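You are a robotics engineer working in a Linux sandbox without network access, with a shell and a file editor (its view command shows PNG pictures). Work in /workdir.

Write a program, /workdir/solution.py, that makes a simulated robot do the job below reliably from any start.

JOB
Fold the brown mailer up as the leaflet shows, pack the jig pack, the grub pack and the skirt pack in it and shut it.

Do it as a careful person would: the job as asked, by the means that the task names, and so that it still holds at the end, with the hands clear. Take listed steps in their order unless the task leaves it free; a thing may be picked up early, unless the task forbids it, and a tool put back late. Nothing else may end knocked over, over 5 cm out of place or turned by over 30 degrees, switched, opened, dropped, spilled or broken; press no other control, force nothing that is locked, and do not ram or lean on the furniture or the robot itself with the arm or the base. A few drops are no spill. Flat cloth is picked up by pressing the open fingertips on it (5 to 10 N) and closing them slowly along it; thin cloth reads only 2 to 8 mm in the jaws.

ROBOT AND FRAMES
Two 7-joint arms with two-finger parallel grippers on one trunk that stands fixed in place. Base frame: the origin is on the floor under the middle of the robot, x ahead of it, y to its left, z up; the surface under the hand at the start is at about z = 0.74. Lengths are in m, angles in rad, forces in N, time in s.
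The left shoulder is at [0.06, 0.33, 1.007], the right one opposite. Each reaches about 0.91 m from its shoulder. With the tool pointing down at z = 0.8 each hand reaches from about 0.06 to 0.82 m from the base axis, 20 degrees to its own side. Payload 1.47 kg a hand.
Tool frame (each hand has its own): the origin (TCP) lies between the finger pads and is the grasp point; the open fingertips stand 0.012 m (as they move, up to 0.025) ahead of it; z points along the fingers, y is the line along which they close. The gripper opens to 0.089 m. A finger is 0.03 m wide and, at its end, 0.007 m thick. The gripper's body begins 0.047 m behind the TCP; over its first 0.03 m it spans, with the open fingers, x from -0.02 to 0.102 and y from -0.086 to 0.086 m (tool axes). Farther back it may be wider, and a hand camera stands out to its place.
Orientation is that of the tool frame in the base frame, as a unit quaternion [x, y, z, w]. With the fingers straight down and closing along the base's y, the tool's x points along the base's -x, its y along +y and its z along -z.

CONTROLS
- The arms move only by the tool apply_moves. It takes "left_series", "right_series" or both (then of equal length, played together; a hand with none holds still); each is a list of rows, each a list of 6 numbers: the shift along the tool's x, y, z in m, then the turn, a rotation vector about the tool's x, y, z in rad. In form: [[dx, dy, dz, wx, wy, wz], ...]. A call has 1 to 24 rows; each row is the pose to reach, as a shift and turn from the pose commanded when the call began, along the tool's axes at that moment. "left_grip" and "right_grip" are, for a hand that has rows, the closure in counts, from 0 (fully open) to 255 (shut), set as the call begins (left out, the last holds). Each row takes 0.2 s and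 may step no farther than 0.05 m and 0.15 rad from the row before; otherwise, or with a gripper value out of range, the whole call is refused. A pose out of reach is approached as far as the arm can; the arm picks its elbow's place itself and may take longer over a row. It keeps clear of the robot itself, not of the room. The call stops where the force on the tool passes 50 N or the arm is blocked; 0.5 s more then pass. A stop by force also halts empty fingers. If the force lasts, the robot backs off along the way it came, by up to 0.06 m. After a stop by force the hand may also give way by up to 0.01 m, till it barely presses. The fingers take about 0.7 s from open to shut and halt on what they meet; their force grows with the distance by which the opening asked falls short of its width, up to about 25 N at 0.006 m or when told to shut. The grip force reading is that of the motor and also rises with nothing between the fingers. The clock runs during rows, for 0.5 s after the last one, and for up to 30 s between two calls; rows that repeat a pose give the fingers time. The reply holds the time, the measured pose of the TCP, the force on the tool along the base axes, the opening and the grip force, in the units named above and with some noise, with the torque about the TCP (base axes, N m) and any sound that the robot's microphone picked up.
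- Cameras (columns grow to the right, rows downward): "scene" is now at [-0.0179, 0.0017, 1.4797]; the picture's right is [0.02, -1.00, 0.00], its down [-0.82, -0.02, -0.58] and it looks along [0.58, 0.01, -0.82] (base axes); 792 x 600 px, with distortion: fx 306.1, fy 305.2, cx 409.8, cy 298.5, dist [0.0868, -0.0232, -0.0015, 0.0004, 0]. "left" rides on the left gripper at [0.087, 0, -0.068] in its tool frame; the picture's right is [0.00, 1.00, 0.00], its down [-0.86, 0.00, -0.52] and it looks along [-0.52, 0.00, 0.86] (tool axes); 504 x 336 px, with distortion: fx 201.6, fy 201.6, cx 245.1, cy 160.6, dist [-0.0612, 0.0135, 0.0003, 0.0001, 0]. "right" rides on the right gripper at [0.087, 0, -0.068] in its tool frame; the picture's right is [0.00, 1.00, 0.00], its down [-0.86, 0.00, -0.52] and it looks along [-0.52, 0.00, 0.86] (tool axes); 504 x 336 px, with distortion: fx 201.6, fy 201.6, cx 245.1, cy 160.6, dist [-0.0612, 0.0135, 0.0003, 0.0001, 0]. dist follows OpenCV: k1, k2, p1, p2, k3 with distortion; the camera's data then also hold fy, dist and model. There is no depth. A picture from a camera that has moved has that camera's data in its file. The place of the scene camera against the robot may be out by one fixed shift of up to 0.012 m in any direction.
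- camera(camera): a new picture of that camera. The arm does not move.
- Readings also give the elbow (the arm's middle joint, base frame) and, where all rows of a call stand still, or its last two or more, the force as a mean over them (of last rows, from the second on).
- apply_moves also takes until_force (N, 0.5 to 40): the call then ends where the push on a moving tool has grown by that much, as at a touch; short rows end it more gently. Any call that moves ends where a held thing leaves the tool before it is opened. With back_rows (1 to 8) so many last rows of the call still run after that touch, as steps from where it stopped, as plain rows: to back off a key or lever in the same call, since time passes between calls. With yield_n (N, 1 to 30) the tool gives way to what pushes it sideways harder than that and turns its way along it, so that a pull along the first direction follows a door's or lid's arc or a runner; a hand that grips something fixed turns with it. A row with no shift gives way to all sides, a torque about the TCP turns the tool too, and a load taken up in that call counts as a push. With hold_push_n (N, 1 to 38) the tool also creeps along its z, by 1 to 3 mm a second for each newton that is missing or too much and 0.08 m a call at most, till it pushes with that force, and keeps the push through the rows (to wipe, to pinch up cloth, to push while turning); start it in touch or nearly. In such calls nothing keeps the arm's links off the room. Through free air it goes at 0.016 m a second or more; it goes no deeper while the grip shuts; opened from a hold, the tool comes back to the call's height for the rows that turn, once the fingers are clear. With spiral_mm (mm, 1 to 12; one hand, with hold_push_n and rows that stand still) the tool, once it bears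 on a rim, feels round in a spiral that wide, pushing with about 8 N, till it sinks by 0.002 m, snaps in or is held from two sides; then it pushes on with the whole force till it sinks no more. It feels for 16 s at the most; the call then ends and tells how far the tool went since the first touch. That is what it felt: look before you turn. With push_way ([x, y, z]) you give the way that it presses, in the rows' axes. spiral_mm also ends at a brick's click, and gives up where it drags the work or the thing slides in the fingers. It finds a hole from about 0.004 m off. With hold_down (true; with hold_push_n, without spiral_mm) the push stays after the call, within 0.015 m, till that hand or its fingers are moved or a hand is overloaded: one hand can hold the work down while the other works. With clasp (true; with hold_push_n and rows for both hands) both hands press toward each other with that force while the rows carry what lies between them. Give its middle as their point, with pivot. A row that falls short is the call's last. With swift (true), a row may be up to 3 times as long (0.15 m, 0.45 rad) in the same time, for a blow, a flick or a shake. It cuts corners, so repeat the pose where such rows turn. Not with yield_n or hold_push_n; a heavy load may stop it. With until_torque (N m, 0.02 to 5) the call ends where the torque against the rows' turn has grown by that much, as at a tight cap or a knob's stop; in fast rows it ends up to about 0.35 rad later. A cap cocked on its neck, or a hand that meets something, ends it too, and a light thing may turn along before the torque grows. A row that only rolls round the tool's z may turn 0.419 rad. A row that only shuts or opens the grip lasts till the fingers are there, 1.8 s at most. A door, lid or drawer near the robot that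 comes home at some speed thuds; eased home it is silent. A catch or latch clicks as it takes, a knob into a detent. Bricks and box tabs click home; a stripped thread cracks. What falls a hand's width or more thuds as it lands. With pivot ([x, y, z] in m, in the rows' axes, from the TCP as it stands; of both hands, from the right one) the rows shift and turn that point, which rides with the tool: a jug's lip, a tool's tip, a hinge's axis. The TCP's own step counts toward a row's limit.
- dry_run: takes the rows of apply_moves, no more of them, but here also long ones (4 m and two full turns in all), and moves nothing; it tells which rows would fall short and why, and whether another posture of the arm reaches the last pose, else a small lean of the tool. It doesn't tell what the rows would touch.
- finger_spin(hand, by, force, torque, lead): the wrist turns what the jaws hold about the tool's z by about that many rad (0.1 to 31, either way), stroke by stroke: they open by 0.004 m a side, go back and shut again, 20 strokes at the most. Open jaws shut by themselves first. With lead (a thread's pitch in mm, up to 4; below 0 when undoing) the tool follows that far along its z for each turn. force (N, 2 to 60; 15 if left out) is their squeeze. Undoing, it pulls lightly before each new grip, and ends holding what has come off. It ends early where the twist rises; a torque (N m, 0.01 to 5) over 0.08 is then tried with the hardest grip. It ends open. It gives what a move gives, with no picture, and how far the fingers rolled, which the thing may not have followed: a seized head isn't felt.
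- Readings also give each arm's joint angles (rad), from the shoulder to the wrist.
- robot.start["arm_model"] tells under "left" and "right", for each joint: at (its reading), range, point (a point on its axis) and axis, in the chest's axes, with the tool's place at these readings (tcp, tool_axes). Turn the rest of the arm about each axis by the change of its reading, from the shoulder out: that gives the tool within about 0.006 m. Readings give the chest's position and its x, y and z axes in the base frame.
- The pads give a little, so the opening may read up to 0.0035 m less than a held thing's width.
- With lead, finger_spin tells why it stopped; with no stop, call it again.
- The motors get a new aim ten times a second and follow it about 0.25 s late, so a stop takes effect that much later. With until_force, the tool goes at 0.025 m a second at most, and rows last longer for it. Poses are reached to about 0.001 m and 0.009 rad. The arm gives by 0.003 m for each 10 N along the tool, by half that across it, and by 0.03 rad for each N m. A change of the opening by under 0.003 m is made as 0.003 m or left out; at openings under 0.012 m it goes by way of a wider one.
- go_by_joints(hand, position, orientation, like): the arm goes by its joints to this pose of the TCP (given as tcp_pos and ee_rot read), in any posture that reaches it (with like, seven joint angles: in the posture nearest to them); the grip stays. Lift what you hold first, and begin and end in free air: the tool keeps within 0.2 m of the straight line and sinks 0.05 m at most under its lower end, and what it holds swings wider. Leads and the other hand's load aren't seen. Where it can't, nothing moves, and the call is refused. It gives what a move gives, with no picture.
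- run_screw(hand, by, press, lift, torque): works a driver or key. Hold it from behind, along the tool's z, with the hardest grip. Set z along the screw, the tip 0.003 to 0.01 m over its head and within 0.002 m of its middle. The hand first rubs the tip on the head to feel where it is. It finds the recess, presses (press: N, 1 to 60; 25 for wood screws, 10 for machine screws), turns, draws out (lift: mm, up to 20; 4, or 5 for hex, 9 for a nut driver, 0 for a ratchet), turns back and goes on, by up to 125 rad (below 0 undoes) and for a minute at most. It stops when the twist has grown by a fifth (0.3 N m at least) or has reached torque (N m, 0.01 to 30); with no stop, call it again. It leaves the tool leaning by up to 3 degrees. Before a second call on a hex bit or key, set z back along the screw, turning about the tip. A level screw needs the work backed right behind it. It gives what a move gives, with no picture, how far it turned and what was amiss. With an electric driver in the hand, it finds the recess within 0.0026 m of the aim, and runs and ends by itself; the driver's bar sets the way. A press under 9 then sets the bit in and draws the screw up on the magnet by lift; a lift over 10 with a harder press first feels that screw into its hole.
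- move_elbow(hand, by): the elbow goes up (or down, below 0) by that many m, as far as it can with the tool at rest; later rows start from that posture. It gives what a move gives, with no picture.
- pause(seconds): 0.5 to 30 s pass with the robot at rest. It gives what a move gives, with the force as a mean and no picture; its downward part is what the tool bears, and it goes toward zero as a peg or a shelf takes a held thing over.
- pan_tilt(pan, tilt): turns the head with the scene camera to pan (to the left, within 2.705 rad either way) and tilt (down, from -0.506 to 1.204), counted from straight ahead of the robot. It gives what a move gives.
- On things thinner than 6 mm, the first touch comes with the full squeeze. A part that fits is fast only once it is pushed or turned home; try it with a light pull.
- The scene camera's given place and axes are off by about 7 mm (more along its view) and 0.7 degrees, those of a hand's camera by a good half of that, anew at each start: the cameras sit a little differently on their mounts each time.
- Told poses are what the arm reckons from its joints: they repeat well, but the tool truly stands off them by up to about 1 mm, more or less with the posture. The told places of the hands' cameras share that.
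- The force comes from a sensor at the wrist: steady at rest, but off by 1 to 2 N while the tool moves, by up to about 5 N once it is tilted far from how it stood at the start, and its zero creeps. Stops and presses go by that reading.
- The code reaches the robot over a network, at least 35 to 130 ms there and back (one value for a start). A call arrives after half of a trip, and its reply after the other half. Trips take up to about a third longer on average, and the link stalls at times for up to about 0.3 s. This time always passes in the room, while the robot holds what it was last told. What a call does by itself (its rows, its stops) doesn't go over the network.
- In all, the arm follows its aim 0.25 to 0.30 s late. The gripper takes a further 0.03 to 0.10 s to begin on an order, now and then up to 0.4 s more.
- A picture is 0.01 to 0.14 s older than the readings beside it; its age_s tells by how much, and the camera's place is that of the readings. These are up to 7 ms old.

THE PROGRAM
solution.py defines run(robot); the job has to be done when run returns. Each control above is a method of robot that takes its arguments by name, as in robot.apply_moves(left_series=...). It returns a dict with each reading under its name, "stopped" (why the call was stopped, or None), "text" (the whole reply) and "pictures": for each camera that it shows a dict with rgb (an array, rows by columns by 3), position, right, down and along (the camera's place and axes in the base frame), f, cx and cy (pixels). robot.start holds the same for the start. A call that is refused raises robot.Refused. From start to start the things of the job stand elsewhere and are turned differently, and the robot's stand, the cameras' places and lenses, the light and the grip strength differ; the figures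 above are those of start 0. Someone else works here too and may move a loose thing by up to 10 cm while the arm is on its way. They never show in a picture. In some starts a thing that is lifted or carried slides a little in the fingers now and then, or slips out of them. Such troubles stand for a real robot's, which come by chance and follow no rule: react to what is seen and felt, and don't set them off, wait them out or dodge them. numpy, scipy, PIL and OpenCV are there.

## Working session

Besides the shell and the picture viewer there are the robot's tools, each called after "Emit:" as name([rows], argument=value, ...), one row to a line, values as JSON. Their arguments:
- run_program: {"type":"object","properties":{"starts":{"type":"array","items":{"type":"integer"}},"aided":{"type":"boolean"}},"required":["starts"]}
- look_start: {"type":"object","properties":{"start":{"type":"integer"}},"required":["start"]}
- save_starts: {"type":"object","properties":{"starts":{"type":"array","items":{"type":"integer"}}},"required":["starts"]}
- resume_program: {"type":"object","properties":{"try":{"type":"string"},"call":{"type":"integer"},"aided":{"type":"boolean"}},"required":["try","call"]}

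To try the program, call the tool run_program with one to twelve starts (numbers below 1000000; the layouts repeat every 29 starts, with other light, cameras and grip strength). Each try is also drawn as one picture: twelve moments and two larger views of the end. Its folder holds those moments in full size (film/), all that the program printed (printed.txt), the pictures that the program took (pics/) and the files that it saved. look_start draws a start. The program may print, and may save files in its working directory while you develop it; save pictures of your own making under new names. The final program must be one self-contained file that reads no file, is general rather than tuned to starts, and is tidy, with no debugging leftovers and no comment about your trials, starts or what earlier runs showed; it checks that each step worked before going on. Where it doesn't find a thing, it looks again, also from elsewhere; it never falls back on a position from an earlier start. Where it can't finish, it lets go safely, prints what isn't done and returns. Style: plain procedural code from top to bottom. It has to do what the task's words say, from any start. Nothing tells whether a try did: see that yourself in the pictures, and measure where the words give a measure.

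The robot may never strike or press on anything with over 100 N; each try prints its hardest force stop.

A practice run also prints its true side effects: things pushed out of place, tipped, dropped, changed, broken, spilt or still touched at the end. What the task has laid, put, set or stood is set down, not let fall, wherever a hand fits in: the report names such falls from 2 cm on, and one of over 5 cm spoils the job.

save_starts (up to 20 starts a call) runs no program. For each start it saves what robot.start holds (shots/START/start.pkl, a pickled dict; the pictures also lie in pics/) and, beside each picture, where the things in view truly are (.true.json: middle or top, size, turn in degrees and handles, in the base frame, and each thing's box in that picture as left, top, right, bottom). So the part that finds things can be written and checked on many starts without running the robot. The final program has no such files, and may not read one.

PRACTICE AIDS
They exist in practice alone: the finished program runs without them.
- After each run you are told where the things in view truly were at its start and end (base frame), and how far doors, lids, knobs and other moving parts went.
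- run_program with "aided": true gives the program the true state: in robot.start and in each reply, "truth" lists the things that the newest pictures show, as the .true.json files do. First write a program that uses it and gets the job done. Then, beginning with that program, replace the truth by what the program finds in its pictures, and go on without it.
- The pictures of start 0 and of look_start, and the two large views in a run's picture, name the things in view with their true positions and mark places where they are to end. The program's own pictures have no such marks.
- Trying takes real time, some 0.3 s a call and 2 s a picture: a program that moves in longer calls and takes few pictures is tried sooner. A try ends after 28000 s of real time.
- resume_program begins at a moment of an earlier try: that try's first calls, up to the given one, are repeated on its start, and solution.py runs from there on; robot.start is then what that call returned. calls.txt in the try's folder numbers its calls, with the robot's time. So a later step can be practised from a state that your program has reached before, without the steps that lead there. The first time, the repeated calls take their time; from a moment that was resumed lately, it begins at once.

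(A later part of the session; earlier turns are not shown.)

Emit:
run_program(starts=[53,37,41,54,59,60,61,62,63,64,65,68], aided=true)

```text
start 53: the program ran to its end; ended at 860 s after 574 calls; force stops 0; side effects: none; picture: runs/064_start53/film.png
truly, at the start (base frame, m): brown mailer middle [0.548, 0.26, 0.741], turned -89.0 degrees; jig pack middle [0.602, -0.17, 0.76], turned -126.0 degrees; brown mailer inside top [0.552, 0.26, 0.743], turned -89.0 degrees; grub pack middle [0.67, -0.213, 0.76], turned -122.0 degrees; skirt pack middle [0.737, -0.256, 0.76], turned -119.0 degrees; brown mailer right inner wall middle [0.551, 0.036, 0.741], turned to 0.0 degrees (shut 90.0, open 0.0); brown mailer right front ear middle [0.448, 0.124, 0.741], turned to -0.0 degrees (shut 90.0, open 0.0); brown mailer front wall middle [0.445, 0.259, 0.741], turned to 0.0 degrees (shut 90.0, open 0.0); brown mailer right wall top middle [0.55, 0.075, 0.741], turned to 0.0 degrees (shut 90.0, open 0.0); order board middle [0.67, -0.213, 0.746], turned -122.0 degrees; brown mailer right outer wall middle [0.55, 0.115, 0.741], turned to 0.0 degrees (shut 90.0, open 0.0); brown mailer left front ear middle [0.444, 0.394, 0.741], turned to -0.0 degrees (shut 90.0, open 0.0); brown mailer right back ear middle [0.651, 0.126, 0.741], turned to 0.0 degrees (shut 90.0, open 0.0); brown mailer back wall middle [0.651, 0.262, 0.741], turned to -0.0 degrees (shut 90.0, open 0.0); brown mailer left outer wall middle [0.546, 0.405, 0.741], turned to 0.0 degrees (shut 90.0, open 0.0); brown mailer left wall top middle [0.546, 0.445, 0.741], turned to 0.0 degrees (shut 90.0, open 0.0)
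truly, at the end (base frame, m): brown mailer right wall top middle [0.469, 0.046, 0.815], turned to 82.7 degrees (shut 90.0, open 0.0); brown mailer left wall top middle [0.474, 0.256, 0.815], turned to 83.8 degrees (shut 90.0, open 0.0); brown mailer right lid wing middle [0.47, 0.053, 0.785], turned to 89.2 degrees (shut 90.0, open 0.0); brown mailer right outer wall middle [0.469, 0.042, 0.778], turned to 89.7 degrees (shut 90.0, open 0.0); brown mailer right inner wall middle [0.469, 0.049, 0.779], turned to 96.6 degrees (shut 90.0, open 0.0); brown mailer left lid wing middle [0.475, 0.248, 0.785], turned to 89.2 degrees (shut 90.0, open 0.0); brown mailer left outer wall middle [0.474, 0.259, 0.778], turned to 89.7 degrees (shut 90.0, open 0.0); brown mailer left inner wall middle [0.474, 0.252, 0.779], turned to 95.6 degrees (shut 90.0, open 0.0); brown mailer lid middle [0.472, 0.151, 0.812], turned to 90.9 degrees (shut 90.0, open 0.0); brown mailer back wall middle [0.538, 0.149, 0.778], turned to 91.0 degrees (shut 90.0, open 0.0); brown mailer front wall middle [0.405, 0.152, 0.778], turned to 89.5 degrees (shut 90.0, open 0.0); order board middle [0.67, -0.213, 0.746], turned -122.0 degrees
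truly, parts that move: brown mailer right inner wall turns from 90 (shut) to 0 (open) degrees: 0 at the start, -0.3 to 110.6 on the way, 96.6 at the end; brown mailer right front ear turns from 90 (shut) to 0 (open) degrees: -0 at the start, -13.2 to 167.1 on the way, 89.6 at the end; brown mailer front wall turns from 90 (shut) to 0 (open) degrees: 0 at the start, 0 to 141.4 on the way, 89.5 at the end; brown mailer right wall top turns from 90 (shut) to 0 (open) degrees: 0 at the start, -0.5 to 98 on the way, 82.7 at the end; brown mailer right outer wall turns from 90 (shut) to 0 (open) degrees: 0 at the start, -2.3 to 90.3 on the way, 89.7 at the end; brown mailer left front ear turns from 90 (shut) to 0 (open) degrees: -0 at the start, -13.2 to 165.9 on the way, 89.6 at the end; brown mailer right back ear turns from 90 (shut) to 0 (open) degrees: 0 at the start, -11.1 to 153.4 on the way, 89.6 at the end; brown mailer back wall turns from 90 (shut) to 0 (open) degrees: -0 at the start, -0 to 141.3 on the way, 91 at the end
The mailer is folded, packed and shut.

start 37: the program ran to its end; ended at 972 s after 632 calls; force stops 0; side effects: order skirts was dropped, not set down; skirt pack was let fall 11 cm into its place; picture: runs/064_start37/film.png
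truly, at the start (base frame, m): brown mailer middle [0.526, 0.17, 0.741], turned -90.0 degrees; jig pack middle [0.52, -0.334, 0.76], turned 21.0 degrees; brown mailer inside top [0.53, 0.17, 0.743], turned -90.0 degrees; grub pack middle [0.486, -0.261, 0.76], turned 25.0 degrees; skirt pack middle [0.453, -0.188, 0.76], turned 28.0 degrees; brown mailer front wall middle [0.423, 0.17, 0.741], turned to 0.0 degrees (shut 90.0, open 0.0); brown mailer right front ear middle [0.424, 0.035, 0.741], turned to -0.0 degrees (shut 90.0, open 0.0); brown mailer left front ear middle [0.424, 0.305, 0.741], turned to -0.0 degrees (shut 90.0, open 0.0); order board middle [0.486, -0.261, 0.746], turned 25.0 degrees; brown mailer right outer wall middle [0.526, 0.025, 0.741], turned to 0.0 degrees (shut 90.0, open 0.0); brown mailer left outer wall middle [0.526, 0.315, 0.741], turned to 0.0 degrees (shut 90.0, open 0.0); brown mailer back wall middle [0.629, 0.17, 0.741], turned to -0.0 degrees (shut 90.0, open 0.0); brown mailer right wall top middle [0.526, -0.015, 0.741], turned to 0.0 degrees (shut 90.0, open 0.0); brown mailer left wall top middle [0.526, 0.355, 0.741], turned to 0.0 degrees (shut 90.0, open 0.0); brown mailer right inner wall middle [0.526, -0.054, 0.741], turned to 0.0 degrees (shut 90.0, open 0.0); brown mailer right back ear middle [0.628, 0.035, 0.741], turned to 0.0 degrees (shut 90.0, open 0.0)
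truly, at the end (base frame, m): brown mailer right wall top middle [0.474, 0.047, 0.815], turned to 84.2 degrees (shut 90.0, open 0.0); brown mailer left wall top middle [0.479, 0.257, 0.815], turned to 84.7 degrees (shut 90.0, open 0.0); brown mailer right lid wing middle [0.475, 0.054, 0.785], turned to 89.2 degrees (shut 90.0, open 0.0); brown mailer right outer wall middle [0.474, 0.043, 0.778], turned to 89.7 degrees (shut 90.0, open 0.0); brown mailer right inner wall middle [0.474, 0.05, 0.779], turned to 95.2 degrees (shut 90.0, open 0.0); brown mailer left lid wing middle [0.479, 0.249, 0.785], turned to 89.2 degrees (shut 90.0, open 0.0); brown mailer left outer wall middle [0.479, 0.26, 0.778], turned to 89.7 degrees (shut 90.0, open 0.0); brown mailer left inner wall middle [0.479, 0.253, 0.779], turned to 94.7 degrees (shut 90.0, open 0.0); brown mailer lid middle [0.477, 0.152, 0.812], turned to 90.8 degrees (shut 90.0, open 0.0); brown mailer back wall middle [0.542, 0.15, 0.778], turned to 91.0 degrees (shut 90.0, open 0.0); brown mailer front wall middle [0.41, 0.153, 0.778], turned to 89.5 degrees (shut 90.0, open 0.0); order board middle [0.486, -0.261, 0.746], turned 25.0 degrees
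truly, parts that move: brown mailer front wall turns from 90 (shut) to 0 (open) degrees: 0 at the start, 0 to 142.9 on the way, 89.5 at the end; brown mailer right front ear turns from 90 (shut) to 0 (open) degrees: -0 at the start, -17.4 to 161.4 on the way, 89.6 at the end; brown mailer left front ear turns from 90 (shut) to 0 (open) degrees: -0 at the start, -17.4 to 161.1 on the way, 89.6 at the end; brown mailer right outer wall turns from 90 (shut) to 0 (open) degrees: 0 at the start, -2.2 to 90.3 on the way, 89.7 at the end; brown mailer left outer wall turns from 90 (shut) to 0 (open) degrees: 0 at the start, 0 to 90.2 on the way, 89.7 at the end; brown mailer back wall turns from 90 (shut) to 0 (open) degrees: -0 at the start, -0 to 142.1 on the way, 91 at the end; brown mailer right wall top turns from 90 (shut) to 0 (open) degrees: 0 at the start, -0.5 to 98.8 on the way, 84.2 at the end; brown mailer left wall top turns from 90 (shut) to 0 (open) degrees: 0 at the start, 0 to 99 on the way, 84.7 at the end
Trying again to pack the jig pack: no pack is between the fingers
Trying again to pack the jig pack: the fingers did not get round the jig pack
Trying again to pack the skirt pack: no pack is between the fingers
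The mailer is folded, packed and shut.

start 41: the program ran to its end; ended at 705 s after 482 calls; force stops 0; side effects: none; picture: runs/064_start41/film.png
truly, at the start (base frame, m): brown mailer middle [0.526, 0.17, 0.741], turned -90.0 degrees; jig pack middle [0.523, -0.195, 0.76], turned -145.0 degrees; brown mailer inside top [0.53, 0.17, 0.743], turned -90.0 degrees; grub pack middle [0.572, -0.259, 0.76], turned -142.0 degrees; skirt pack middle [0.621, -0.322, 0.76], turned -139.0 degrees; brown mailer front wall middle [0.423, 0.17, 0.741], turned to 0.0 degrees (shut 90.0, open 0.0); brown mailer left front ear middle [0.424, 0.305, 0.741], turned to -0.0 degrees (shut 90.0, open 0.0); brown mailer right front ear middle [0.424, 0.035, 0.741], turned to -0.0 degrees (shut 90.0, open 0.0); brown mailer left outer wall middle [0.526, 0.315, 0.741], turned to 0.0 degrees (shut 90.0, open 0.0); brown mailer right outer wall middle [0.526, 0.025, 0.741], turned to 0.0 degrees (shut 90.0, open 0.0); brown mailer back wall middle [0.629, 0.17, 0.741], turned to -0.0 degrees (shut 90.0, open 0.0); brown mailer left wall top middle [0.526, 0.355, 0.741], turned to 0.0 degrees (shut 90.0, open 0.0); order board middle [0.572, -0.259, 0.746], turned -142.0 degrees; brown mailer right inner wall middle [0.526, -0.054, 0.741], turned to 0.0 degrees (shut 90.0, open 0.0); brown mailer right wall top middle [0.526, -0.015, 0.741], turned to 0.0 degrees (shut 90.0, open 0.0); brown mailer left back ear middle [0.628, 0.305, 0.741], turned to 0.0 degrees (shut 90.0, open 0.0)
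truly, at the end (base frame, m): brown mailer middle [0.46, 0.15, 0.741], turned -90.0 degrees; jig pack middle [0.537, -0.232, 0.76], turned -142.0 degrees; brown mailer inside top [0.464, 0.15, 0.743], turned -90.0 degrees; grub pack middle [0.573, -0.261, 0.76], turned -142.0 degrees; skirt pack middle [0.621, -0.322, 0.76], turned -139.0 degrees; brown mailer right lid wing middle [0.526, 0.025, 0.88], turned to 1.0 degrees (shut 90.0, open 0.0); brown mailer left lid wing middle [0.527, 0.274, 0.88], turned to 0.0 degrees (shut 90.0, open 0.0); brown mailer tuck flap middle [0.527, 0.15, 0.977], turned to -0.0 degrees (shut 90.0, open 0.0); brown mailer right wall top middle [0.46, 0.045, 0.815], turned to 82.9 degrees (shut 90.0, open 0.0); brown mailer lid middle [0.527, 0.15, 0.879], turned to -0.1 degrees (shut 90.0, open 0.0); brown mailer left wall top middle [0.461, 0.255, 0.815], turned to 83.6 degrees (shut 90.0, open 0.0); brown mailer right outer wall middle [0.46, 0.041, 0.778], turned to 89.7 degrees (shut 90.0, open 0.0); brown mailer right inner wall middle [0.46, 0.049, 0.779], turned to 96.5 degrees (shut 90.0, open 0.0); brown mailer left outer wall middle [0.461, 0.258, 0.778], turned to 89.7 degrees (shut 90.0, open 0.0); brown mailer left inner wall middle [0.461, 0.251, 0.779], turned to 95.8 degrees (shut 90.0, open 0.0); brown mailer left back ear middle [0.497, 0.255, 0.777], turned to 89.6 degrees (shut 90.0, open 0.0)
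truly, parts that move: brown mailer front wall turns from 90 (shut) to 0 (open) degrees: 0 at the start, 0 to 142.5 on the way, 89.8 at the end; brown mailer left front ear turns from 90 (shut) to 0 (open) degrees: -0 at the start, -16.3 to 161.9 on the way, 89.6 at the end; brown mailer right front ear turns from 90 (shut) to 0 (open) degrees: -0 at the start, -16.3 to 162 on the way, 89.6 at the end; brown mailer left outer wall turns from 90 (shut) to 0 (open) degrees: 0 at the start, 0 to 90.1 on the way, 89.7 at the end; brown mailer right outer wall turns from 90 (shut) to 0 (open) degrees: 0 at the start, -2.2 to 90.3 on the way, 89.7 at the end; brown mailer back wall turns from 90 (shut) to 0 (open) degrees: -0 at the start, -0 to 141.8 on the way, 90.1 at the end; brown mailer left wall top turns from 90 (shut) to 0 (open) degrees: 0 at the start, 0 to 98.3 on the way, 83.6 at the end; brown mailer right inner wall turns from 90 (shut) to 0 (open) degrees: 0 at the start, -0.2 to 110.2 on the way, 96.5 at the end
Trying again to pack the jig pack: no pack is between the fingers
Trying again to pack the jig pack: the fingers did not get round the jig pack
Trying again to pack the jig pack: the fingers did not get round the jig pack
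Trying again to pack the jig pack: the fingers did not get round the jig pack

start 54: the program ran to its end; ended at 1226 s after 870 calls; force stops 0; side effects: order jigs was dropped, not set down; jig pack was let fall 11 cm into its place; picture: runs/064_start54/film.png
truly, at the start (base frame, m): brown mailer middle [0.476, 0.12, 0.741], turned -90.0 degrees; jig pack middle [0.503, -0.393, 0.76], turned -5.0 degrees; brown mailer inside top [0.48, 0.12, 0.743], turned -90.0 degrees; grub pack middle [0.506, -0.313, 0.76], turned -2.0 degrees; skirt pack middle [0.509, -0.233, 0.76], turned 1.0 degrees; order board middle [0.506, -0.313, 0.746], turned -2.0 degrees; brown mailer right inner wall middle [0.476, -0.104, 0.741], turned to 0.0 degrees (shut 90.0, open 0.0); brown mailer front wall middle [0.373, 0.12, 0.741], turned to 0.0 degrees (shut 90.0, open 0.0); brown mailer right wall top middle [0.476, -0.065, 0.741], turned to 0.0 degrees (shut 90.0, open 0.0); brown mailer right front ear middle [0.374, -0.015, 0.741], turned to -0.0 degrees (shut 90.0, open 0.0); brown mailer left front ear middle [0.374, 0.255, 0.741], turned to -0.0 degrees (shut 90.0, open 0.0); brown mailer right outer wall middle [0.476, -0.025, 0.741], turned to 0.0 degrees (shut 90.0, open 0.0); brown mailer left outer wall middle [0.476, 0.265, 0.741], turned to 0.0 degrees (shut 90.0, open 0.0); brown mailer back wall middle [0.579, 0.12, 0.741], turned to -0.0 degrees (shut 90.0, open 0.0); brown mailer left wall top middle [0.476, 0.305, 0.741], turned to 0.0 degrees (shut 90.0, open 0.0); brown mailer right back ear middle [0.578, -0.015, 0.741], turned to 0.0 degrees (shut 90.0, open 0.0)
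truly, at the end (base frame, m): brown mailer middle [0.486, 0.178, 0.741], turned -93.0 degrees; brown mailer left wall top middle [0.491, 0.283, 0.815], turned to 85.6 degrees (shut 90.0, open 0.0); brown mailer right wall top middle [0.481, 0.073, 0.815], turned to 84.5 degrees (shut 90.0, open 0.0); brown mailer left lid wing middle [0.487, 0.275, 0.8], turned to 89.0 degrees (shut 90.0, open 0.0); brown mailer right lid wing middle [0.478, 0.081, 0.8], turned to 89.0 degrees (shut 90.0, open 0.0); brown mailer left outer wall middle [0.491, 0.286, 0.778], turned to 89.6 degrees (shut 90.0, open 0.0); brown mailer left inner wall middle [0.49, 0.279, 0.779], turned to 93.8 degrees (shut 90.0, open 0.0); brown mailer right outer wall middle [0.481, 0.069, 0.778], turned to 89.6 degrees (shut 90.0, open 0.0); brown mailer lid middle [0.489, 0.178, 0.827], turned to 78.7 degrees (shut 90.0, open 0.0); brown mailer tuck flap middle [0.424, 0.181, 0.807], turned to 98.8 degrees (shut 90.0, open 0.0); brown mailer front wall middle [0.419, 0.181, 0.778], turned to 90.0 degrees (shut 90.0, open 0.0); brown mailer back wall middle [0.552, 0.175, 0.778], turned to 90.1 degrees (shut 90.0, open 0.0); order board middle [0.506, -0.311, 0.746], turned -2.0 degrees; blue t-shirt middle [0.703, 0.637, 0.77], its own corners (two of the hem, then the upper outer ends) [[0.738, 0.75, 0.743], [0.646, 0.642, 0.742], [0.661, 0.629, 0.754], [0.778, 0.676, 0.741]], the middle of its top edge [0.675, 0.575, 0.745], 19% lying open
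truly, parts that move: brown mailer right inner wall turns from 90 (shut) to 0 (open) degrees: 0 at the start, -0.2 to 109.3 on the way, 94.9 at the end; brown mailer front wall turns from 90 (shut) to 0 (open) degrees: 0 at the start, 0 to 141.9 on the way, 90 at the end; brown mailer right wall top turns from 90 (shut) to 0 (open) degrees: 0 at the start, -0.4 to 98.7 on the way, 84.5 at the end; brown mailer right front ear turns from 90 (shut) to 0 (open) degrees: -0 at the start, -14.2 to 161.2 on the way, 89.6 at the end; brown mailer left front ear turns from 90 (shut) to 0 (open) degrees: -0 at the start, -14.2 to 163.4 on the way, 89.6 at the end; brown mailer right outer wall turns from 90 (shut) to 0 (open) degrees: 0 at the start, -2.3 to 90.3 on the way, 89.6 at the end; brown mailer left outer wall turns from 90 (shut) to 0 (open) degrees: 0 at the start, 0 to 90 on the way, 89.6 at the end; brown mailer back wall turns from 90 (shut) to 0 (open) degrees: -0 at the start, -0 to 136 on the way, 90.1 at the end
Trying again to pack the jig pack: no pack is between the fingers
Trying again to pack the grub pack: the fingers did not get round the grub pack
Trying again to pack the grub pack: no pack is between the fingers
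Trying again to pack the grub pack: no pack is between the fingers
Trying again to shut the lid: the lid does not stay down
Trying again to shut the lid: the lid does not stay down
Trying again to shut the lid: the lid does not stay down
Trying again to shut the lid: the lid does not stay down

start 59: the program ran to its end; ended at 1515 s after 1025 calls; force stops 0; side effects: order grubs was dropped, not set down; grub pack was let fall 9 cm into its place; picture: runs/064_start59/film.png
truly, at the start (base frame, m): brown mailer middle [0.476, 0.17, 0.741], turned -90.0 degrees; jig pack middle [0.393, -0.323, 0.76], turned -45.0 degrees; brown mailer inside top [0.48, 0.17, 0.743], turned -90.0 degrees; grub pack middle [0.446, -0.263, 0.76], turned -42.0 degrees; skirt pack middle [0.499, -0.204, 0.76], turned -38.0 degrees; order board middle [0.446, -0.263, 0.746], turned -42.0 degrees; brown mailer front wall middle [0.373, 0.17, 0.741], turned to 0.0 degrees (shut 90.0, open 0.0); brown mailer right outer wall middle [0.476, 0.025, 0.741], turned to 0.0 degrees (shut 90.0, open 0.0); brown mailer right front ear middle [0.374, 0.035, 0.741], turned to -0.0 degrees (shut 90.0, open 0.0); brown mailer right inner wall middle [0.476, -0.054, 0.741], turned to 0.0 degrees (shut 90.0, open 0.0); brown mailer right wall top middle [0.476, -0.015, 0.741], turned to 0.0 degrees (shut 90.0, open 0.0); brown mailer back wall middle [0.579, 0.17, 0.741], turned to -0.0 degrees (shut 90.0, open 0.0); brown mailer right back ear middle [0.578, 0.035, 0.741], turned to 0.0 degrees (shut 90.0, open 0.0); brown mailer left outer wall middle [0.476, 0.315, 0.741], turned to 0.0 degrees (shut 90.0, open 0.0); brown mailer left front ear middle [0.374, 0.305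, 0.741], turned to -0.0 degrees (shut 90.0, open 0.0); brown mailer left back ear middle [0.578, 0.305, 0.741], turned to 0.0 degrees (shut 90.0, open 0.0)
truly, at the end (base frame, m): skirt pack middle [0.493, 0.008, 0.751], turned 0.0 degrees; brown mailer right wall top middle [0.479, -0.022, 0.815], turned to 83.9 degrees (shut 90.0, open 0.0); brown mailer right lid wing middle [0.475, -0.014, 0.803], turned to 88.9 degrees (shut 90.0, open 0.0); brown mailer lid middle [0.482, 0.083, 0.83], turned to 76.2 degrees (shut 90.0, open 0.0); brown mailer right inner wall middle [0.479, -0.018, 0.779], turned to 95.5 degrees (shut 90.0, open 0.0); brown mailer right outer wall middle [0.479, -0.025, 0.778], turned to 89.7 degrees (shut 90.0, open 0.0); brown mailer tuck flap middle [0.417, 0.083, 0.812], turned to 100.4 degrees (shut 90.0, open 0.0); brown mailer left wall top middle [0.478, 0.188, 0.815], turned to 84.4 degrees (shut 90.0, open 0.0); brown mailer back wall middle [0.545, 0.083, 0.778], turned to 90.2 degrees (shut 90.0, open 0.0); brown mailer front wall middle [0.412, 0.083, 0.778], turned to 90.0 degrees (shut 90.0, open 0.0); brown mailer left lid wing middle [0.474, 0.181, 0.803], turned to 88.9 degrees (shut 90.0, open 0.0); brown mailer left outer wall middle [0.478, 0.192, 0.778], turned to 89.6 degrees (shut 90.0, open 0.0); brown mailer left inner wall middle [0.478, 0.185, 0.779], turned to 95.0 degrees (shut 90.0, open 0.0); order board middle [0.451, -0.258, 0.746], turned -42.0 degrees
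truly, parts that move: brown mailer front wall turns from 90 (shut) to 0 (open) degrees: 0 at the start, 0 to 142.4 on the way, 90 at the end; brown mailer right outer wall turns from 90 (shut) to 0 (open) degrees: 0 at the start, -2.1 to 90.3 on the way, 89.7 at the end; brown mailer right front ear turns from 90 (shut) to 0 (open) degrees: -0 at the start, -16.1 to 163.8 on the way, 89.6 at the end; brown mailer right inner wall turns from 90 (shut) to 0 (open) degrees: 0 at the start, -0.4 to 109 on the way, 95.5 at the end; brown mailer right wall top turns from 90 (shut) to 0 (open) degrees: 0 at the start, -0.7 to 98.4 on the way, 83.9 at the end; brown mailer back wall turns from 90 (shut) to 0 (open) degrees: -0 at the start, -0 to 138.6 on the way, 90.2 at the end; brown mailer right back ear turns from 90 (shut) to 0 (open) degrees: 0 at the start, -6.1 to 153.5 on the way, 89.6 at the end; brown mailer left outer wall turns from 90 (shut) to 0 (open) degrees: 0 at the start, 0 to 90 on the way, 89.6 at the end
Trying again to pack the jig pack: no pack is between the fingers
Trying again to pack the jig pack: the fingers did not get round the jig pack
Trying again to pack the jig pack: the fingers did not get round the jig pack
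Trying again to pack the grub pack: no pack is between the fingers
Trying again to shut the lid: the lid does not stay down
Trying again to shut the lid: the lid does not stay down
Trying again to shut the lid: the lid does not stay down
Trying again to shut the lid: the lid does not stay down

start 60: the program ran to its end; ended at 903 s after 612 calls; force stops 0; side effects: order skirts was dropped, not set down; jig pack was let fall 4 cm into its place; skirt pack was let fall 13 cm into its place; picture: runs/064_start60/film.png
truly, at the start (base frame, m): brown mailer middle [0.571, 0.018, 0.741], turned -54.0 degrees; jig pack middle [0.603, -0.317, 0.76], turned 94.0 degrees; brown mailer inside top [0.574, 0.021, 0.743], turned -54.0 degrees; grub pack middle [0.524, -0.327, 0.76], turned 97.0 degrees; skirt pack middle [0.444, -0.337, 0.76], turned 100.0 degrees; brown mailer left front ear middle [0.409, 0.068, 0.741], turned to -0.0 degrees (shut 90.0, open 0.0); brown mailer left outer wall middle [0.486, 0.135, 0.741], turned to 0.0 degrees (shut 90.0, open 0.0); brown mailer left wall top middle [0.462, 0.168, 0.741], turned to 0.0 degrees (shut 90.0, open 0.0); brown mailer left inner wall middle [0.439, 0.2, 0.741], turned to 0.0 degrees (shut 90.0, open 0.0); brown mailer front wall middle [0.488, -0.042, 0.741], turned to 0.0 degrees (shut 90.0, open 0.0); brown mailer left back ear middle [0.574, 0.187, 0.741], turned to 0.0 degrees (shut 90.0, open 0.0); brown mailer back wall middle [0.654, 0.079, 0.741], turned to -0.0 degrees (shut 90.0, open 0.0); brown mailer left lid wing middle [0.664, 0.24, 0.741], turned to 0.0 degrees (shut 90.0, open 0.0); brown mailer right front ear middle [0.568, -0.151, 0.741], turned to -0.0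 degrees (shut 90.0, open 0.0); brown mailer right outer wall middle [0.656, -0.099, 0.741], turned to 0.0 degrees (shut 90.0, open 0.0); brown mailer lid middle [0.736, 0.138, 0.741], turned to 0.0 degrees (shut 90.0, open 0.0)
truly, at the end (base frame, m): brown mailer middle [0.456, 0.134, 0.741], turned -88.0 degrees; jig pack middle [0.457, 0.074, 0.751], turned -177.0 degrees; brown mailer inside top [0.46, 0.134, 0.743], turned -88.0 degrees; grub pack middle [0.463, 0.084, 0.767], turned -178.0 degrees; skirt pack middle [0.822, -0.202, 0.763], turned 81.0 degrees; brown mailer right lid wing middle [0.525, 0.011, 0.88], turned to 1.0 degrees (shut 90.0, open 0.0); brown mailer tuck flap middle [0.522, 0.135, 0.977], turned to 0.2 degrees (shut 90.0, open 0.0); brown mailer left lid wing middle [0.519, 0.26, 0.88], turned to 0.1 degrees (shut 90.0, open 0.0); brown mailer right wall top middle [0.459, 0.028, 0.815], turned to 83.6 degrees (shut 90.0, open 0.0); brown mailer lid middle [0.523, 0.135, 0.879], turned to 0.1 degrees (shut 90.0, open 0.0); brown mailer left wall top middle [0.454, 0.239, 0.815], turned to 84.1 degrees (shut 90.0, open 0.0); brown mailer right outer wall middle [0.459, 0.025, 0.778], turned to 89.7 degrees (shut 90.0, open 0.0); brown mailer right inner wall middle [0.459, 0.032, 0.779], turned to 95.8 degrees (shut 90.0, open 0.0); brown mailer left outer wall middle [0.454, 0.242, 0.778], turned to 89.7 degrees (shut 90.0, open 0.0); brown mailer left inner wall middle [0.454, 0.235, 0.779], turned to 95.3 degrees (shut 90.0, open 0.0); brown mailer back wall middle [0.523, 0.135, 0.778], turned to 90.1 degrees (shut 90.0, open 0.0)
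truly, parts that move: brown mailer left front ear turns from 90 (shut) to 0 (open) degrees: -0 at the start, -15.7 to 164.1 on the way, 89.6 at the end; brown mailer left outer wall turns from 90 (shut) to 0 (open) degrees: 0 at the start, 0 to 90.2 on the way, 89.7 at the end; brown mailer left wall top turns from 90 (shut) to 0 (open) degrees: 0 at the start, -0.1 to 98.6 on the way, 84.1 at the end; brown mailer left inner wall turns from 90 (shut) to 0 (open) degrees: 0 at the start, 0 to 109.5 on the way, 95.3 at the end; brown mailer front wall turns from 90 (shut) to 0 (open) degrees: 0 at the start, 0 to 142.3 on the way, 90.2 at the end; brown mailer left back ear turns from 90 (shut) to 0 (open) degrees: 0 at the start, -11.1 to 154 on the way, 89.6 at the end; brown mailer back wall turns from 90 (shut) to 0 (open) degrees: -0 at the start, -0 to 141.3 on the way, 90.1 at the end; brown mailer left lid wing turns from 90 (shut) to 0 (open) degrees: 0 at the start, 0 to 1.3 on the way, 0.1 at the end
Trying again to pack the jig pack: no pack is between the fingers
Trying again to pack the skirt pack: no pack is between the fingers
Trying again to pack the skirt pack: no pack is between the fingers
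Trying again to pack the skirt pack: the skirt pack does not stay in one place
Trying again to pack the skirt pack: the skirt pack does not stay in one place

start 61: the program ran to its end; ended at 992 s after 698 calls; force stops 0; side effects: order jigs was dropped, not set down; jig pack was let fall 10 cm into its place; picture: runs/064_start61/film.png
truly, at the start (base frame, m): brown mailer middle [0.526, 0.17, 0.741], turned -90.0 degrees; jig pack middle [0.634, -0.325, 0.76], turned 13.0 degrees; brown mailer inside top [0.53, 0.17, 0.743], turned -90.0 degrees; grub pack middle [0.611, -0.248, 0.76], turned 17.0 degrees; skirt pack middle [0.589, -0.171, 0.76], turned 20.0 degrees; brown mailer front wall middle [0.423, 0.17, 0.741], turned to 0.0 degrees (shut 90.0, open 0.0); brown mailer right front ear middle [0.424, 0.035, 0.741], turned to -0.0 degrees (shut 90.0, open 0.0); brown mailer right outer wall middle [0.526, 0.025, 0.741], turned to 0.0 degrees (shut 90.0, open 0.0); brown mailer right wall top middle [0.526, -0.015, 0.741], turned to 0.0 degrees (shut 90.0, open 0.0); brown mailer right inner wall middle [0.526, -0.054, 0.741], turned to 0.0 degrees (shut 90.0, open 0.0); brown mailer back wall middle [0.629, 0.17, 0.741], turned to -0.0 degrees (shut 90.0, open 0.0); brown mailer right back ear middle [0.628, 0.035, 0.741], turned to 0.0 degrees (shut 90.0, open 0.0); brown mailer left front ear middle [0.424, 0.305, 0.741], turned to -0.0 degrees (shut 90.0, open 0.0); order board middle [0.611, -0.248, 0.746], turned 17.0 degrees; brown mailer left outer wall middle [0.526, 0.315, 0.741], turned to 0.0 degrees (shut 90.0, open 0.0); brown mailer left wall top middle [0.526, 0.355, 0.741], turned to 0.0 degrees (shut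 90.0, open 0.0)
truly, at the end (base frame, m): brown mailer middle [0.516, 0.221, 0.741], turned -93.0 degrees; jig pack middle [0.502, 0.241, 0.751], turned 178.0 degrees; brown mailer inside top [0.52, 0.22, 0.743], turned -93.0 degrees; grub pack middle [0.518, 0.163, 0.751], turned 177.0 degrees; skirt pack middle [0.589, -0.171, 0.76], turned 20.0 degrees; brown mailer left lid wing middle [0.588, 0.342, 0.88], turned to 0.0 degrees (shut 90.0, open 0.0); brown mailer tuck flap middle [0.582, 0.218, 0.977], turned to -0.0 degrees (shut 90.0, open 0.0); brown mailer right lid wing middle [0.576, 0.093, 0.88], turned to 0.9 degrees (shut 90.0, open 0.0); brown mailer left wall top middle [0.521, 0.326, 0.815], turned to 82.4 degrees (shut 90.0, open 0.0); brown mailer lid middle [0.582, 0.218, 0.879], turned to 0.0 degrees (shut 90.0, open 0.0); brown mailer left outer wall middle [0.521, 0.329, 0.778], turned to 89.7 degrees (shut 90.0, open 0.0); brown mailer left inner wall middle [0.52, 0.322, 0.779], turned to 96.9 degrees (shut 90.0, open 0.0); brown mailer right wall top middle [0.511, 0.115, 0.815], turned to 81.8 degrees (shut 90.0, open 0.0); brown mailer right outer wall middle [0.511, 0.112, 0.778], turned to 89.7 degrees (shut 90.0, open 0.0); brown mailer right front ear middle [0.475, 0.117, 0.777], turned to 89.6 degrees (shut 90.0, open 0.0); brown mailer front wall middle [0.449, 0.224, 0.778], turned to 89.5 degrees (shut 90.0, open 0.0)
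truly, parts that move: brown mailer front wall turns from 90 (shut) to 0 (open) degrees: 0 at the start, 0 to 143.2 on the way, 89.5 at the end; brown mailer right front ear turns from 90 (shut) to 0 (open) degrees: -0 at the start, -18.2 to 164.9 on the way, 89.6 at the end; brown mailer right outer wall turns from 90 (shut) to 0 (open) degrees: 0 at the start, -2.2 to 90.1 on the way, 89.7 at the end; brown mailer right wall top turns from 90 (shut) to 0 (open) degrees: 0 at the start, -0.4 to 98.3 on the way, 81.8 at the end; brown mailer right inner wall turns from 90 (shut) to 0 (open) degrees: 0 at the start, -0.2 to 109.4 on the way, 97.6 at the end; brown mailer back wall turns from 90 (shut) to 0 (open) degrees: -0 at the start, -0 to 144.4 on the way, 90 at the end; brown mailer right back ear turns from 90 (shut) to 0 (open) degrees: 0 at the start, -18.4 to 155.3 on the way, 89.6 at the end; brown mailer left front ear turns from 90 (shut) to 0 (open) degrees: -0 at the start, -18.2 to 165 on the way, 89.6 at the end
Trying again to pack the jig pack: no pack is between the fingers
Trying again to pack the grub pack: right hand out of reach, approached as far as the arm can: row 5 (row 5: the arm is stretched; short by 0.005 m and 0.017 rad)
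Stopped, as right hand out of reach, approached as far as the arm can: row 1 (row 1: the arm is stretched; short by 0.018 m and 0.0 rad). Not done: packing, shutting the lid.

start 62: the program ran to its end; ended at 939 s after 668 calls; force stops 0; side effects: grub pack was let fall 3 cm into its place; picture: runs/064_start62/film.png
truly, at the start (base frame, m): brown mailer middle [0.512, 0.138, 0.741], turned -90.0 degrees; jig pack middle [0.586, -0.203, 0.76], turned 172.0 degrees; brown mailer inside top [0.516, 0.138, 0.743], turned -90.0 degrees; grub pack middle [0.58, -0.283, 0.76], turned 175.0 degrees; skirt pack middle [0.573, -0.363, 0.76], turned 178.0 degrees; order board middle [0.58, -0.283, 0.746], turned 175.0 degrees; brown mailer front wall middle [0.409, 0.139, 0.741], turned to 0.0 degrees (shut 90.0, open 0.0); brown mailer right inner wall middle [0.51, -0.086, 0.741], turned to 0.0 degrees (shut 90.0, open 0.0); brown mailer right front ear middle [0.409, 0.004, 0.741], turned to -0.0 degrees (shut 90.0, open 0.0); brown mailer right outer wall middle [0.511, -0.007, 0.741], turned to 0.0 degrees (shut 90.0, open 0.0); brown mailer right wall top middle [0.51, -0.047, 0.741], turned to 0.0 degrees (shut 90.0, open 0.0); brown mailer back wall middle [0.615, 0.137, 0.741], turned to -0.0 degrees (shut 90.0, open 0.0); brown mailer left front ear middle [0.411, 0.274, 0.741], turned to -0.0 degrees (shut 90.0, open 0.0); brown mailer left outer wall middle [0.513, 0.283, 0.741], turned to 0.0 degrees (shut 90.0, open 0.0); brown mailer right back ear middle [0.613, 0.002, 0.741], turned to 0.0 degrees (shut 90.0, open 0.0); brown mailer left wall top middle [0.513, 0.323, 0.741], turned to 0.0 degrees (shut 90.0, open 0.0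)
truly, at the end (base frame, m): brown mailer middle [0.467, 0.145, 0.741], turned -90.0 degrees; jig pack middle [0.462, 0.204, 0.751], turned 0.0 degrees; brown mailer inside top [0.471, 0.145, 0.743], turned -90.0 degrees; grub pack middle [0.565, -0.314, 0.76], turned 179.0 degrees; skirt pack middle [0.573, -0.364, 0.76], turned 179.0 degrees; brown mailer right lid wing middle [0.533, 0.02, 0.88], turned to 1.0 degrees (shut 90.0, open 0.0); brown mailer tuck flap middle [0.534, 0.145, 0.977], turned to 0.2 degrees (shut 90.0, open 0.0); brown mailer left lid wing middle [0.534, 0.269, 0.88], turned to 0.3 degrees (shut 90.0, open 0.0); brown mailer right wall top middle [0.467, 0.04, 0.815], turned to 82.5 degrees (shut 90.0, open 0.0); brown mailer lid middle [0.534, 0.145, 0.879], turned to 0.1 degrees (shut 90.0, open 0.0); brown mailer left wall top middle [0.468, 0.25, 0.815], turned to 83.5 degrees (shut 90.0, open 0.0); brown mailer right outer wall middle [0.467, 0.036, 0.778], turned to 89.7 degrees (shut 90.0, open 0.0); brown mailer right inner wall middle [0.467, 0.043, 0.779], turned to 96.9 degrees (shut 90.0, open 0.0); brown mailer left outer wall middle [0.468, 0.253, 0.778], turned to 89.7 degrees (shut 90.0, open 0.0); brown mailer left inner wall middle [0.468, 0.246, 0.779], turned to 95.9 degrees (shut 90.0, open 0.0); brown mailer left back ear middle [0.504, 0.25, 0.777], turned to 89.6 degrees (shut 90.0, open 0.0)
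truly, parts that move: brown mailer front wall turns from 90 (shut) to 0 (open) degrees: 0 at the start, 0 to 141.5 on the way, 90.1 at the end; brown mailer right inner wall turns from 90 (shut) to 0 (open) degrees: 0 at the start, -0.2 to 109.9 on the way, 96.9 at the end; brown mailer right front ear turns from 90 (shut) to 0 (open) degrees: -0 at the start, -13.4 to 164.7 on the way, 89.6 at the end; brown mailer right outer wall turns from 90 (shut) to 0 (open) degrees: 0 at the start, -2.2 to 90.3 on the way, 89.7 at the end; brown mailer right wall top turns from 90 (shut) to 0 (open) degrees: 0 at the start, -0.4 to 98.3 on the way, 82.5 at the end; brown mailer back wall turns from 90 (shut) to 0 (open) degrees: -0 at the start, -0 to 138.7 on the way, 89.8 at the end; brown mailer left front ear turns from 90 (shut) to 0 (open) degrees: -0 at the start, -13.4 to 161.2 on the way, 89.6 at the end; brown mailer left outer wall turns from 90 (shut) to 0 (open) degrees: 0 at the start, 0 to 89.9 on the way, 89.7 at the end
Trying again to pack the grub pack: no pack is between the fingers
Trying again to pack the grub pack: the fingers did not get round the grub pack
Trying again to pack the grub pack: the fingers did not get round the grub pack
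Trying again to pack the grub pack: the fingers did not get round the grub pack

start 63: the program ran to its end; ended at 801 s after 530 calls; force stops 0; side effects: order jigs was dropped, not set down; jig pack was let fall 12 cm into its place; picture: runs/064_start63/film.png
truly, at the start (base frame, m): brown mailer middle [0.426, 0.17, 0.741], turned -90.0 degrees; jig pack middle [0.594, -0.285, 0.76], turned 54.0 degrees; brown mailer inside top [0.43, 0.17, 0.743], turned -90.0 degrees; grub pack middle [0.527, -0.242, 0.76], turned 57.0 degrees; skirt pack middle [0.46, -0.198, 0.76], turned 60.0 degrees; brown mailer back wall middle [0.529, 0.17, 0.741], turned to -0.0 degrees (shut 90.0, open 0.0); brown mailer front wall middle [0.323, 0.17, 0.741], turned to 0.0 degrees (shut 90.0, open 0.0); brown mailer left outer wall middle [0.426, 0.315, 0.741], turned to 0.0 degrees (shut 90.0, open 0.0); brown mailer right outer wall middle [0.426, 0.025, 0.741], turned to 0.0 degrees (shut 90.0, open 0.0); order board middle [0.527, -0.242, 0.746], turned 57.0 degrees; brown mailer left back ear middle [0.528, 0.305, 0.741], turned to 0.0 degrees (shut 90.0, open 0.0); brown mailer right inner wall middle [0.426, -0.054, 0.741], turned to 0.0 degrees (shut 90.0, open 0.0); brown mailer left front ear middle [0.324, 0.305, 0.741], turned to -0.0 degrees (shut 90.0, open 0.0); brown mailer right back ear middle [0.528, 0.035, 0.741], turned to 0.0 degrees (shut 90.0, open 0.0); brown mailer right front ear middle [0.324, 0.035, 0.741], turned to -0.0 degrees (shut 90.0, open 0.0); brown mailer left wall top middle [0.426, 0.355, 0.741], turned to 0.0 degrees (shut 90.0, open 0.0)
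truly, at the end (base frame, m): brown mailer middle [0.474, 0.23, 0.741], turned -93.0 degrees; jig pack middle [0.469, 0.186, 0.751], turned 172.0 degrees; brown mailer inside top [0.478, 0.229, 0.743], turned -93.0 degrees; grub pack middle [0.526, -0.242, 0.76], turned 57.0 degrees; skirt pack middle [0.46, -0.198, 0.76], turned 60.0 degrees; brown mailer tuck flap middle [0.541, 0.227, 0.977], turned to 0.1 degrees (shut 90.0, open 0.0); brown mailer left lid wing middle [0.546, 0.351, 0.88], turned to 0.2 degrees (shut 90.0, open 0.0); brown mailer right lid wing middle [0.535, 0.102, 0.88], turned to 1.0 degrees (shut 90.0, open 0.0); brown mailer lid middle [0.541, 0.227, 0.879], turned to 0.0 degrees (shut 90.0, open 0.0); brown mailer left wall top middle [0.479, 0.335, 0.815], turned to 81.3 degrees (shut 90.0, open 0.0); brown mailer left outer wall middle [0.479, 0.338, 0.778], turned to 89.7 degrees (shut 90.0, open 0.0); brown mailer left inner wall middle [0.479, 0.331, 0.78], turned to 98.1 degrees (shut 90.0, open 0.0); brown mailer right wall top middle [0.47, 0.125, 0.815], turned to 82.1 degrees (shut 90.0, open 0.0); brown mailer right outer wall middle [0.47, 0.121, 0.778], turned to 89.7 degrees (shut 90.0, open 0.0); brown mailer front wall middle [0.408, 0.233, 0.778], turned to 89.8 degrees (shut 90.0, open 0.0); brown mailer back wall middle [0.541, 0.227, 0.778], turned to 89.9 degrees (shut 90.0, open 0.0)
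truly, parts that move: brown mailer back wall turns from 90 (shut) to 0 (open) degrees: -0 at the start, -0 to 143.2 on the way, 89.9 at the end; brown mailer front wall turns from 90 (shut) to 0 (open) degrees: 0 at the start, 0 to 142.1 on the way, 89.8 at the end; brown mailer left outer wall turns from 90 (shut) to 0 (open) degrees: 0 at the start, 0 to 90 on the way, 89.7 at the end; brown mailer right outer wall turns from 90 (shut) to 0 (open) degrees: 0 at the start, -2.2 to 90.3 on the way, 89.7 at the end; brown mailer left back ear turns from 90 (shut) to 0 (open) degrees: 0 at the start, -15.7 to 153.7 on the way, 89.6 at the end; brown mailer right inner wall turns from 90 (shut) to 0 (open) degrees: 0 at the start, -0.2 to 109.7 on the way, 97.3 at the end; brown mailer left front ear turns from 90 (shut) to 0 (open) degrees: -0 at the start, -14.6 to 162.1 on the way, 89.6 at the end; brown mailer right back ear turns from 90 (shut) to 0 (open) degrees: 0 at the start, -15.7 to 155.4 on the way, 89.6 at the end
Trying again to pack the jig pack: no pack is between the fingers
Trying again to pack the grub pack: right hand out of reach, approached as far as the arm can: row 1 (row 1: the arm is stretched; short by 0.043 m and 0.0 rad)
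Stopped, as right hand out of reach, approached as far as the arm can: row 1 (row 1: the arm is stretched; short by 0.031 m and 0.0 rad). Not done: packing, shutting the lid.

start 64: the program ran to its end; ended at 1318 s after 871 calls; force stops 0; side effects: order grubs was dropped, not set down; grub pack was let fall 9 cm into its place; picture: runs/064_start64/film.png
truly, at the start (base frame, m): brown mailer middle [0.476, 0.12, 0.741], turned -90.0 degrees; jig pack middle [0.438, -0.393, 0.76], turned 8.0 degrees; brown mailer inside top [0.48, 0.12, 0.743], turned -90.0 degrees; grub pack middle [0.423, -0.315, 0.76], turned 11.0 degrees; skirt pack middle [0.407, -0.236, 0.76], turned 14.0 degrees; brown mailer front wall middle [0.373, 0.12, 0.741], turned to 0.0 degrees (shut 90.0, open 0.0); brown mailer back wall middle [0.579, 0.12, 0.741], turned to -0.0 degrees (shut 90.0, open 0.0); brown mailer right outer wall middle [0.476, -0.025, 0.741], turned to 0.0 degrees (shut 90.0, open 0.0); brown mailer left outer wall middle [0.476, 0.265, 0.741], turned to 0.0 degrees (shut 90.0, open 0.0); brown mailer right front ear middle [0.374, -0.015, 0.741], turned to -0.0 degrees (shut 90.0, open 0.0); brown mailer left front ear middle [0.374, 0.255, 0.741], turned to -0.0 degrees (shut 90.0, open 0.0); brown mailer right wall top middle [0.476, -0.065, 0.741], turned to 0.0 degrees (shut 90.0, open 0.0); brown mailer right back ear middle [0.578, -0.015, 0.741], turned to 0.0 degrees (shut 90.0, open 0.0); brown mailer left back ear middle [0.578, 0.255, 0.741], turned to 0.0 degrees (shut 90.0, open 0.0); brown mailer left wall top middle [0.476, 0.305, 0.741], turned to 0.0 degrees (shut 90.0, open 0.0); order board middle [0.423, -0.315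, 0.746], turned 11.0 degrees
truly, at the end (base frame, m): brown mailer middle [0.495, 0.175, 0.741], turned -88.0 degrees; brown mailer left wall top middle [0.492, 0.28, 0.815], turned to 85.0 degrees (shut 90.0, open 0.0); brown mailer right wall top middle [0.499, 0.07, 0.815], turned to 83.6 degrees (shut 90.0, open 0.0); brown mailer left lid wing middle [0.489, 0.272, 0.801], turned to 89.0 degrees (shut 90.0, open 0.0); brown mailer right lid wing middle [0.495, 0.077, 0.801], turned to 89.0 degrees (shut 90.0, open 0.0); brown mailer left outer wall middle [0.492, 0.284, 0.778], turned to 89.6 degrees (shut 90.0, open 0.0); brown mailer left inner wall middle [0.492, 0.276, 0.779], turned to 94.4 degrees (shut 90.0, open 0.0); brown mailer right outer wall middle [0.499, 0.067, 0.778], turned to 89.7 degrees (shut 90.0, open 0.0); brown mailer lid middle [0.498, 0.175, 0.828], turned to 78.0 degrees (shut 90.0, open 0.0); brown mailer tuck flap middle [0.433, 0.173, 0.808], turned to 99.3 degrees (shut 90.0, open 0.0); brown mailer front wall middle [0.429, 0.173, 0.778], turned to 89.9 degrees (shut 90.0, open 0.0); brown mailer back wall middle [0.562, 0.177, 0.778], turned to 90.3 degrees (shut 90.0, open 0.0); order board middle [0.42, -0.299, 0.746], turned 12.0 degrees; blue t-shirt middle [0.704, 0.637, 0.77], its own corners (two of the hem, then the upper outer ends) [[0.738, 0.75, 0.743], [0.646, 0.642, 0.742], [0.661, 0.628, 0.754], [0.779, 0.676, 0.741]], the middle of its top edge [0.675, 0.574, 0.745], 19% lying open
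truly, parts that move: brown mailer front wall turns from 90 (shut) to 0 (open) degrees: 0 at the start, 0 to 140.3 on the way, 89.9 at the end; brown mailer back wall turns from 90 (shut) to 0 (open) degrees: -0 at the start, -0 to 143.7 on the way, 90.3 at the end; brown mailer right outer wall turns from 90 (shut) to 0 (open) degrees: 0 at the start, -2.3 to 90.3 on the way, 89.7 at the end; brown mailer left outer wall turns from 90 (shut) to 0 (open) degrees: 0 at the start, 0 to 90 on the way, 89.6 at the end; brown mailer right front ear turns from 90 (shut) to 0 (open) degrees: -0 at the start, -10.8 to 165.4 on the way, 89.6 at the end; brown mailer left front ear turns from 90 (shut) to 0 (open) degrees: -0 at the start, -10.8 to 163.1 on the way, 89.6 at the end; brown mailer right wall top turns from 90 (shut) to 0 (open) degrees: 0 at the start, -0.3 to 96.5 on the way, 83.6 at the end; brown mailer right back ear turns from 90 (shut) to 0 (open) degrees: 0 at the start, -16.8 to 155.9 on the way, 89.6 at the end
Trying again to pack the jig pack: no pack is between the fingers
Trying again to pack the jig pack: the mailer has moved
Trying again to pack the grub pack: no pack is between the fingers
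Trying again to pack the skirt pack: the fingers did not get round the skirt pack
Trying again to shut the lid: the lid does not stay down
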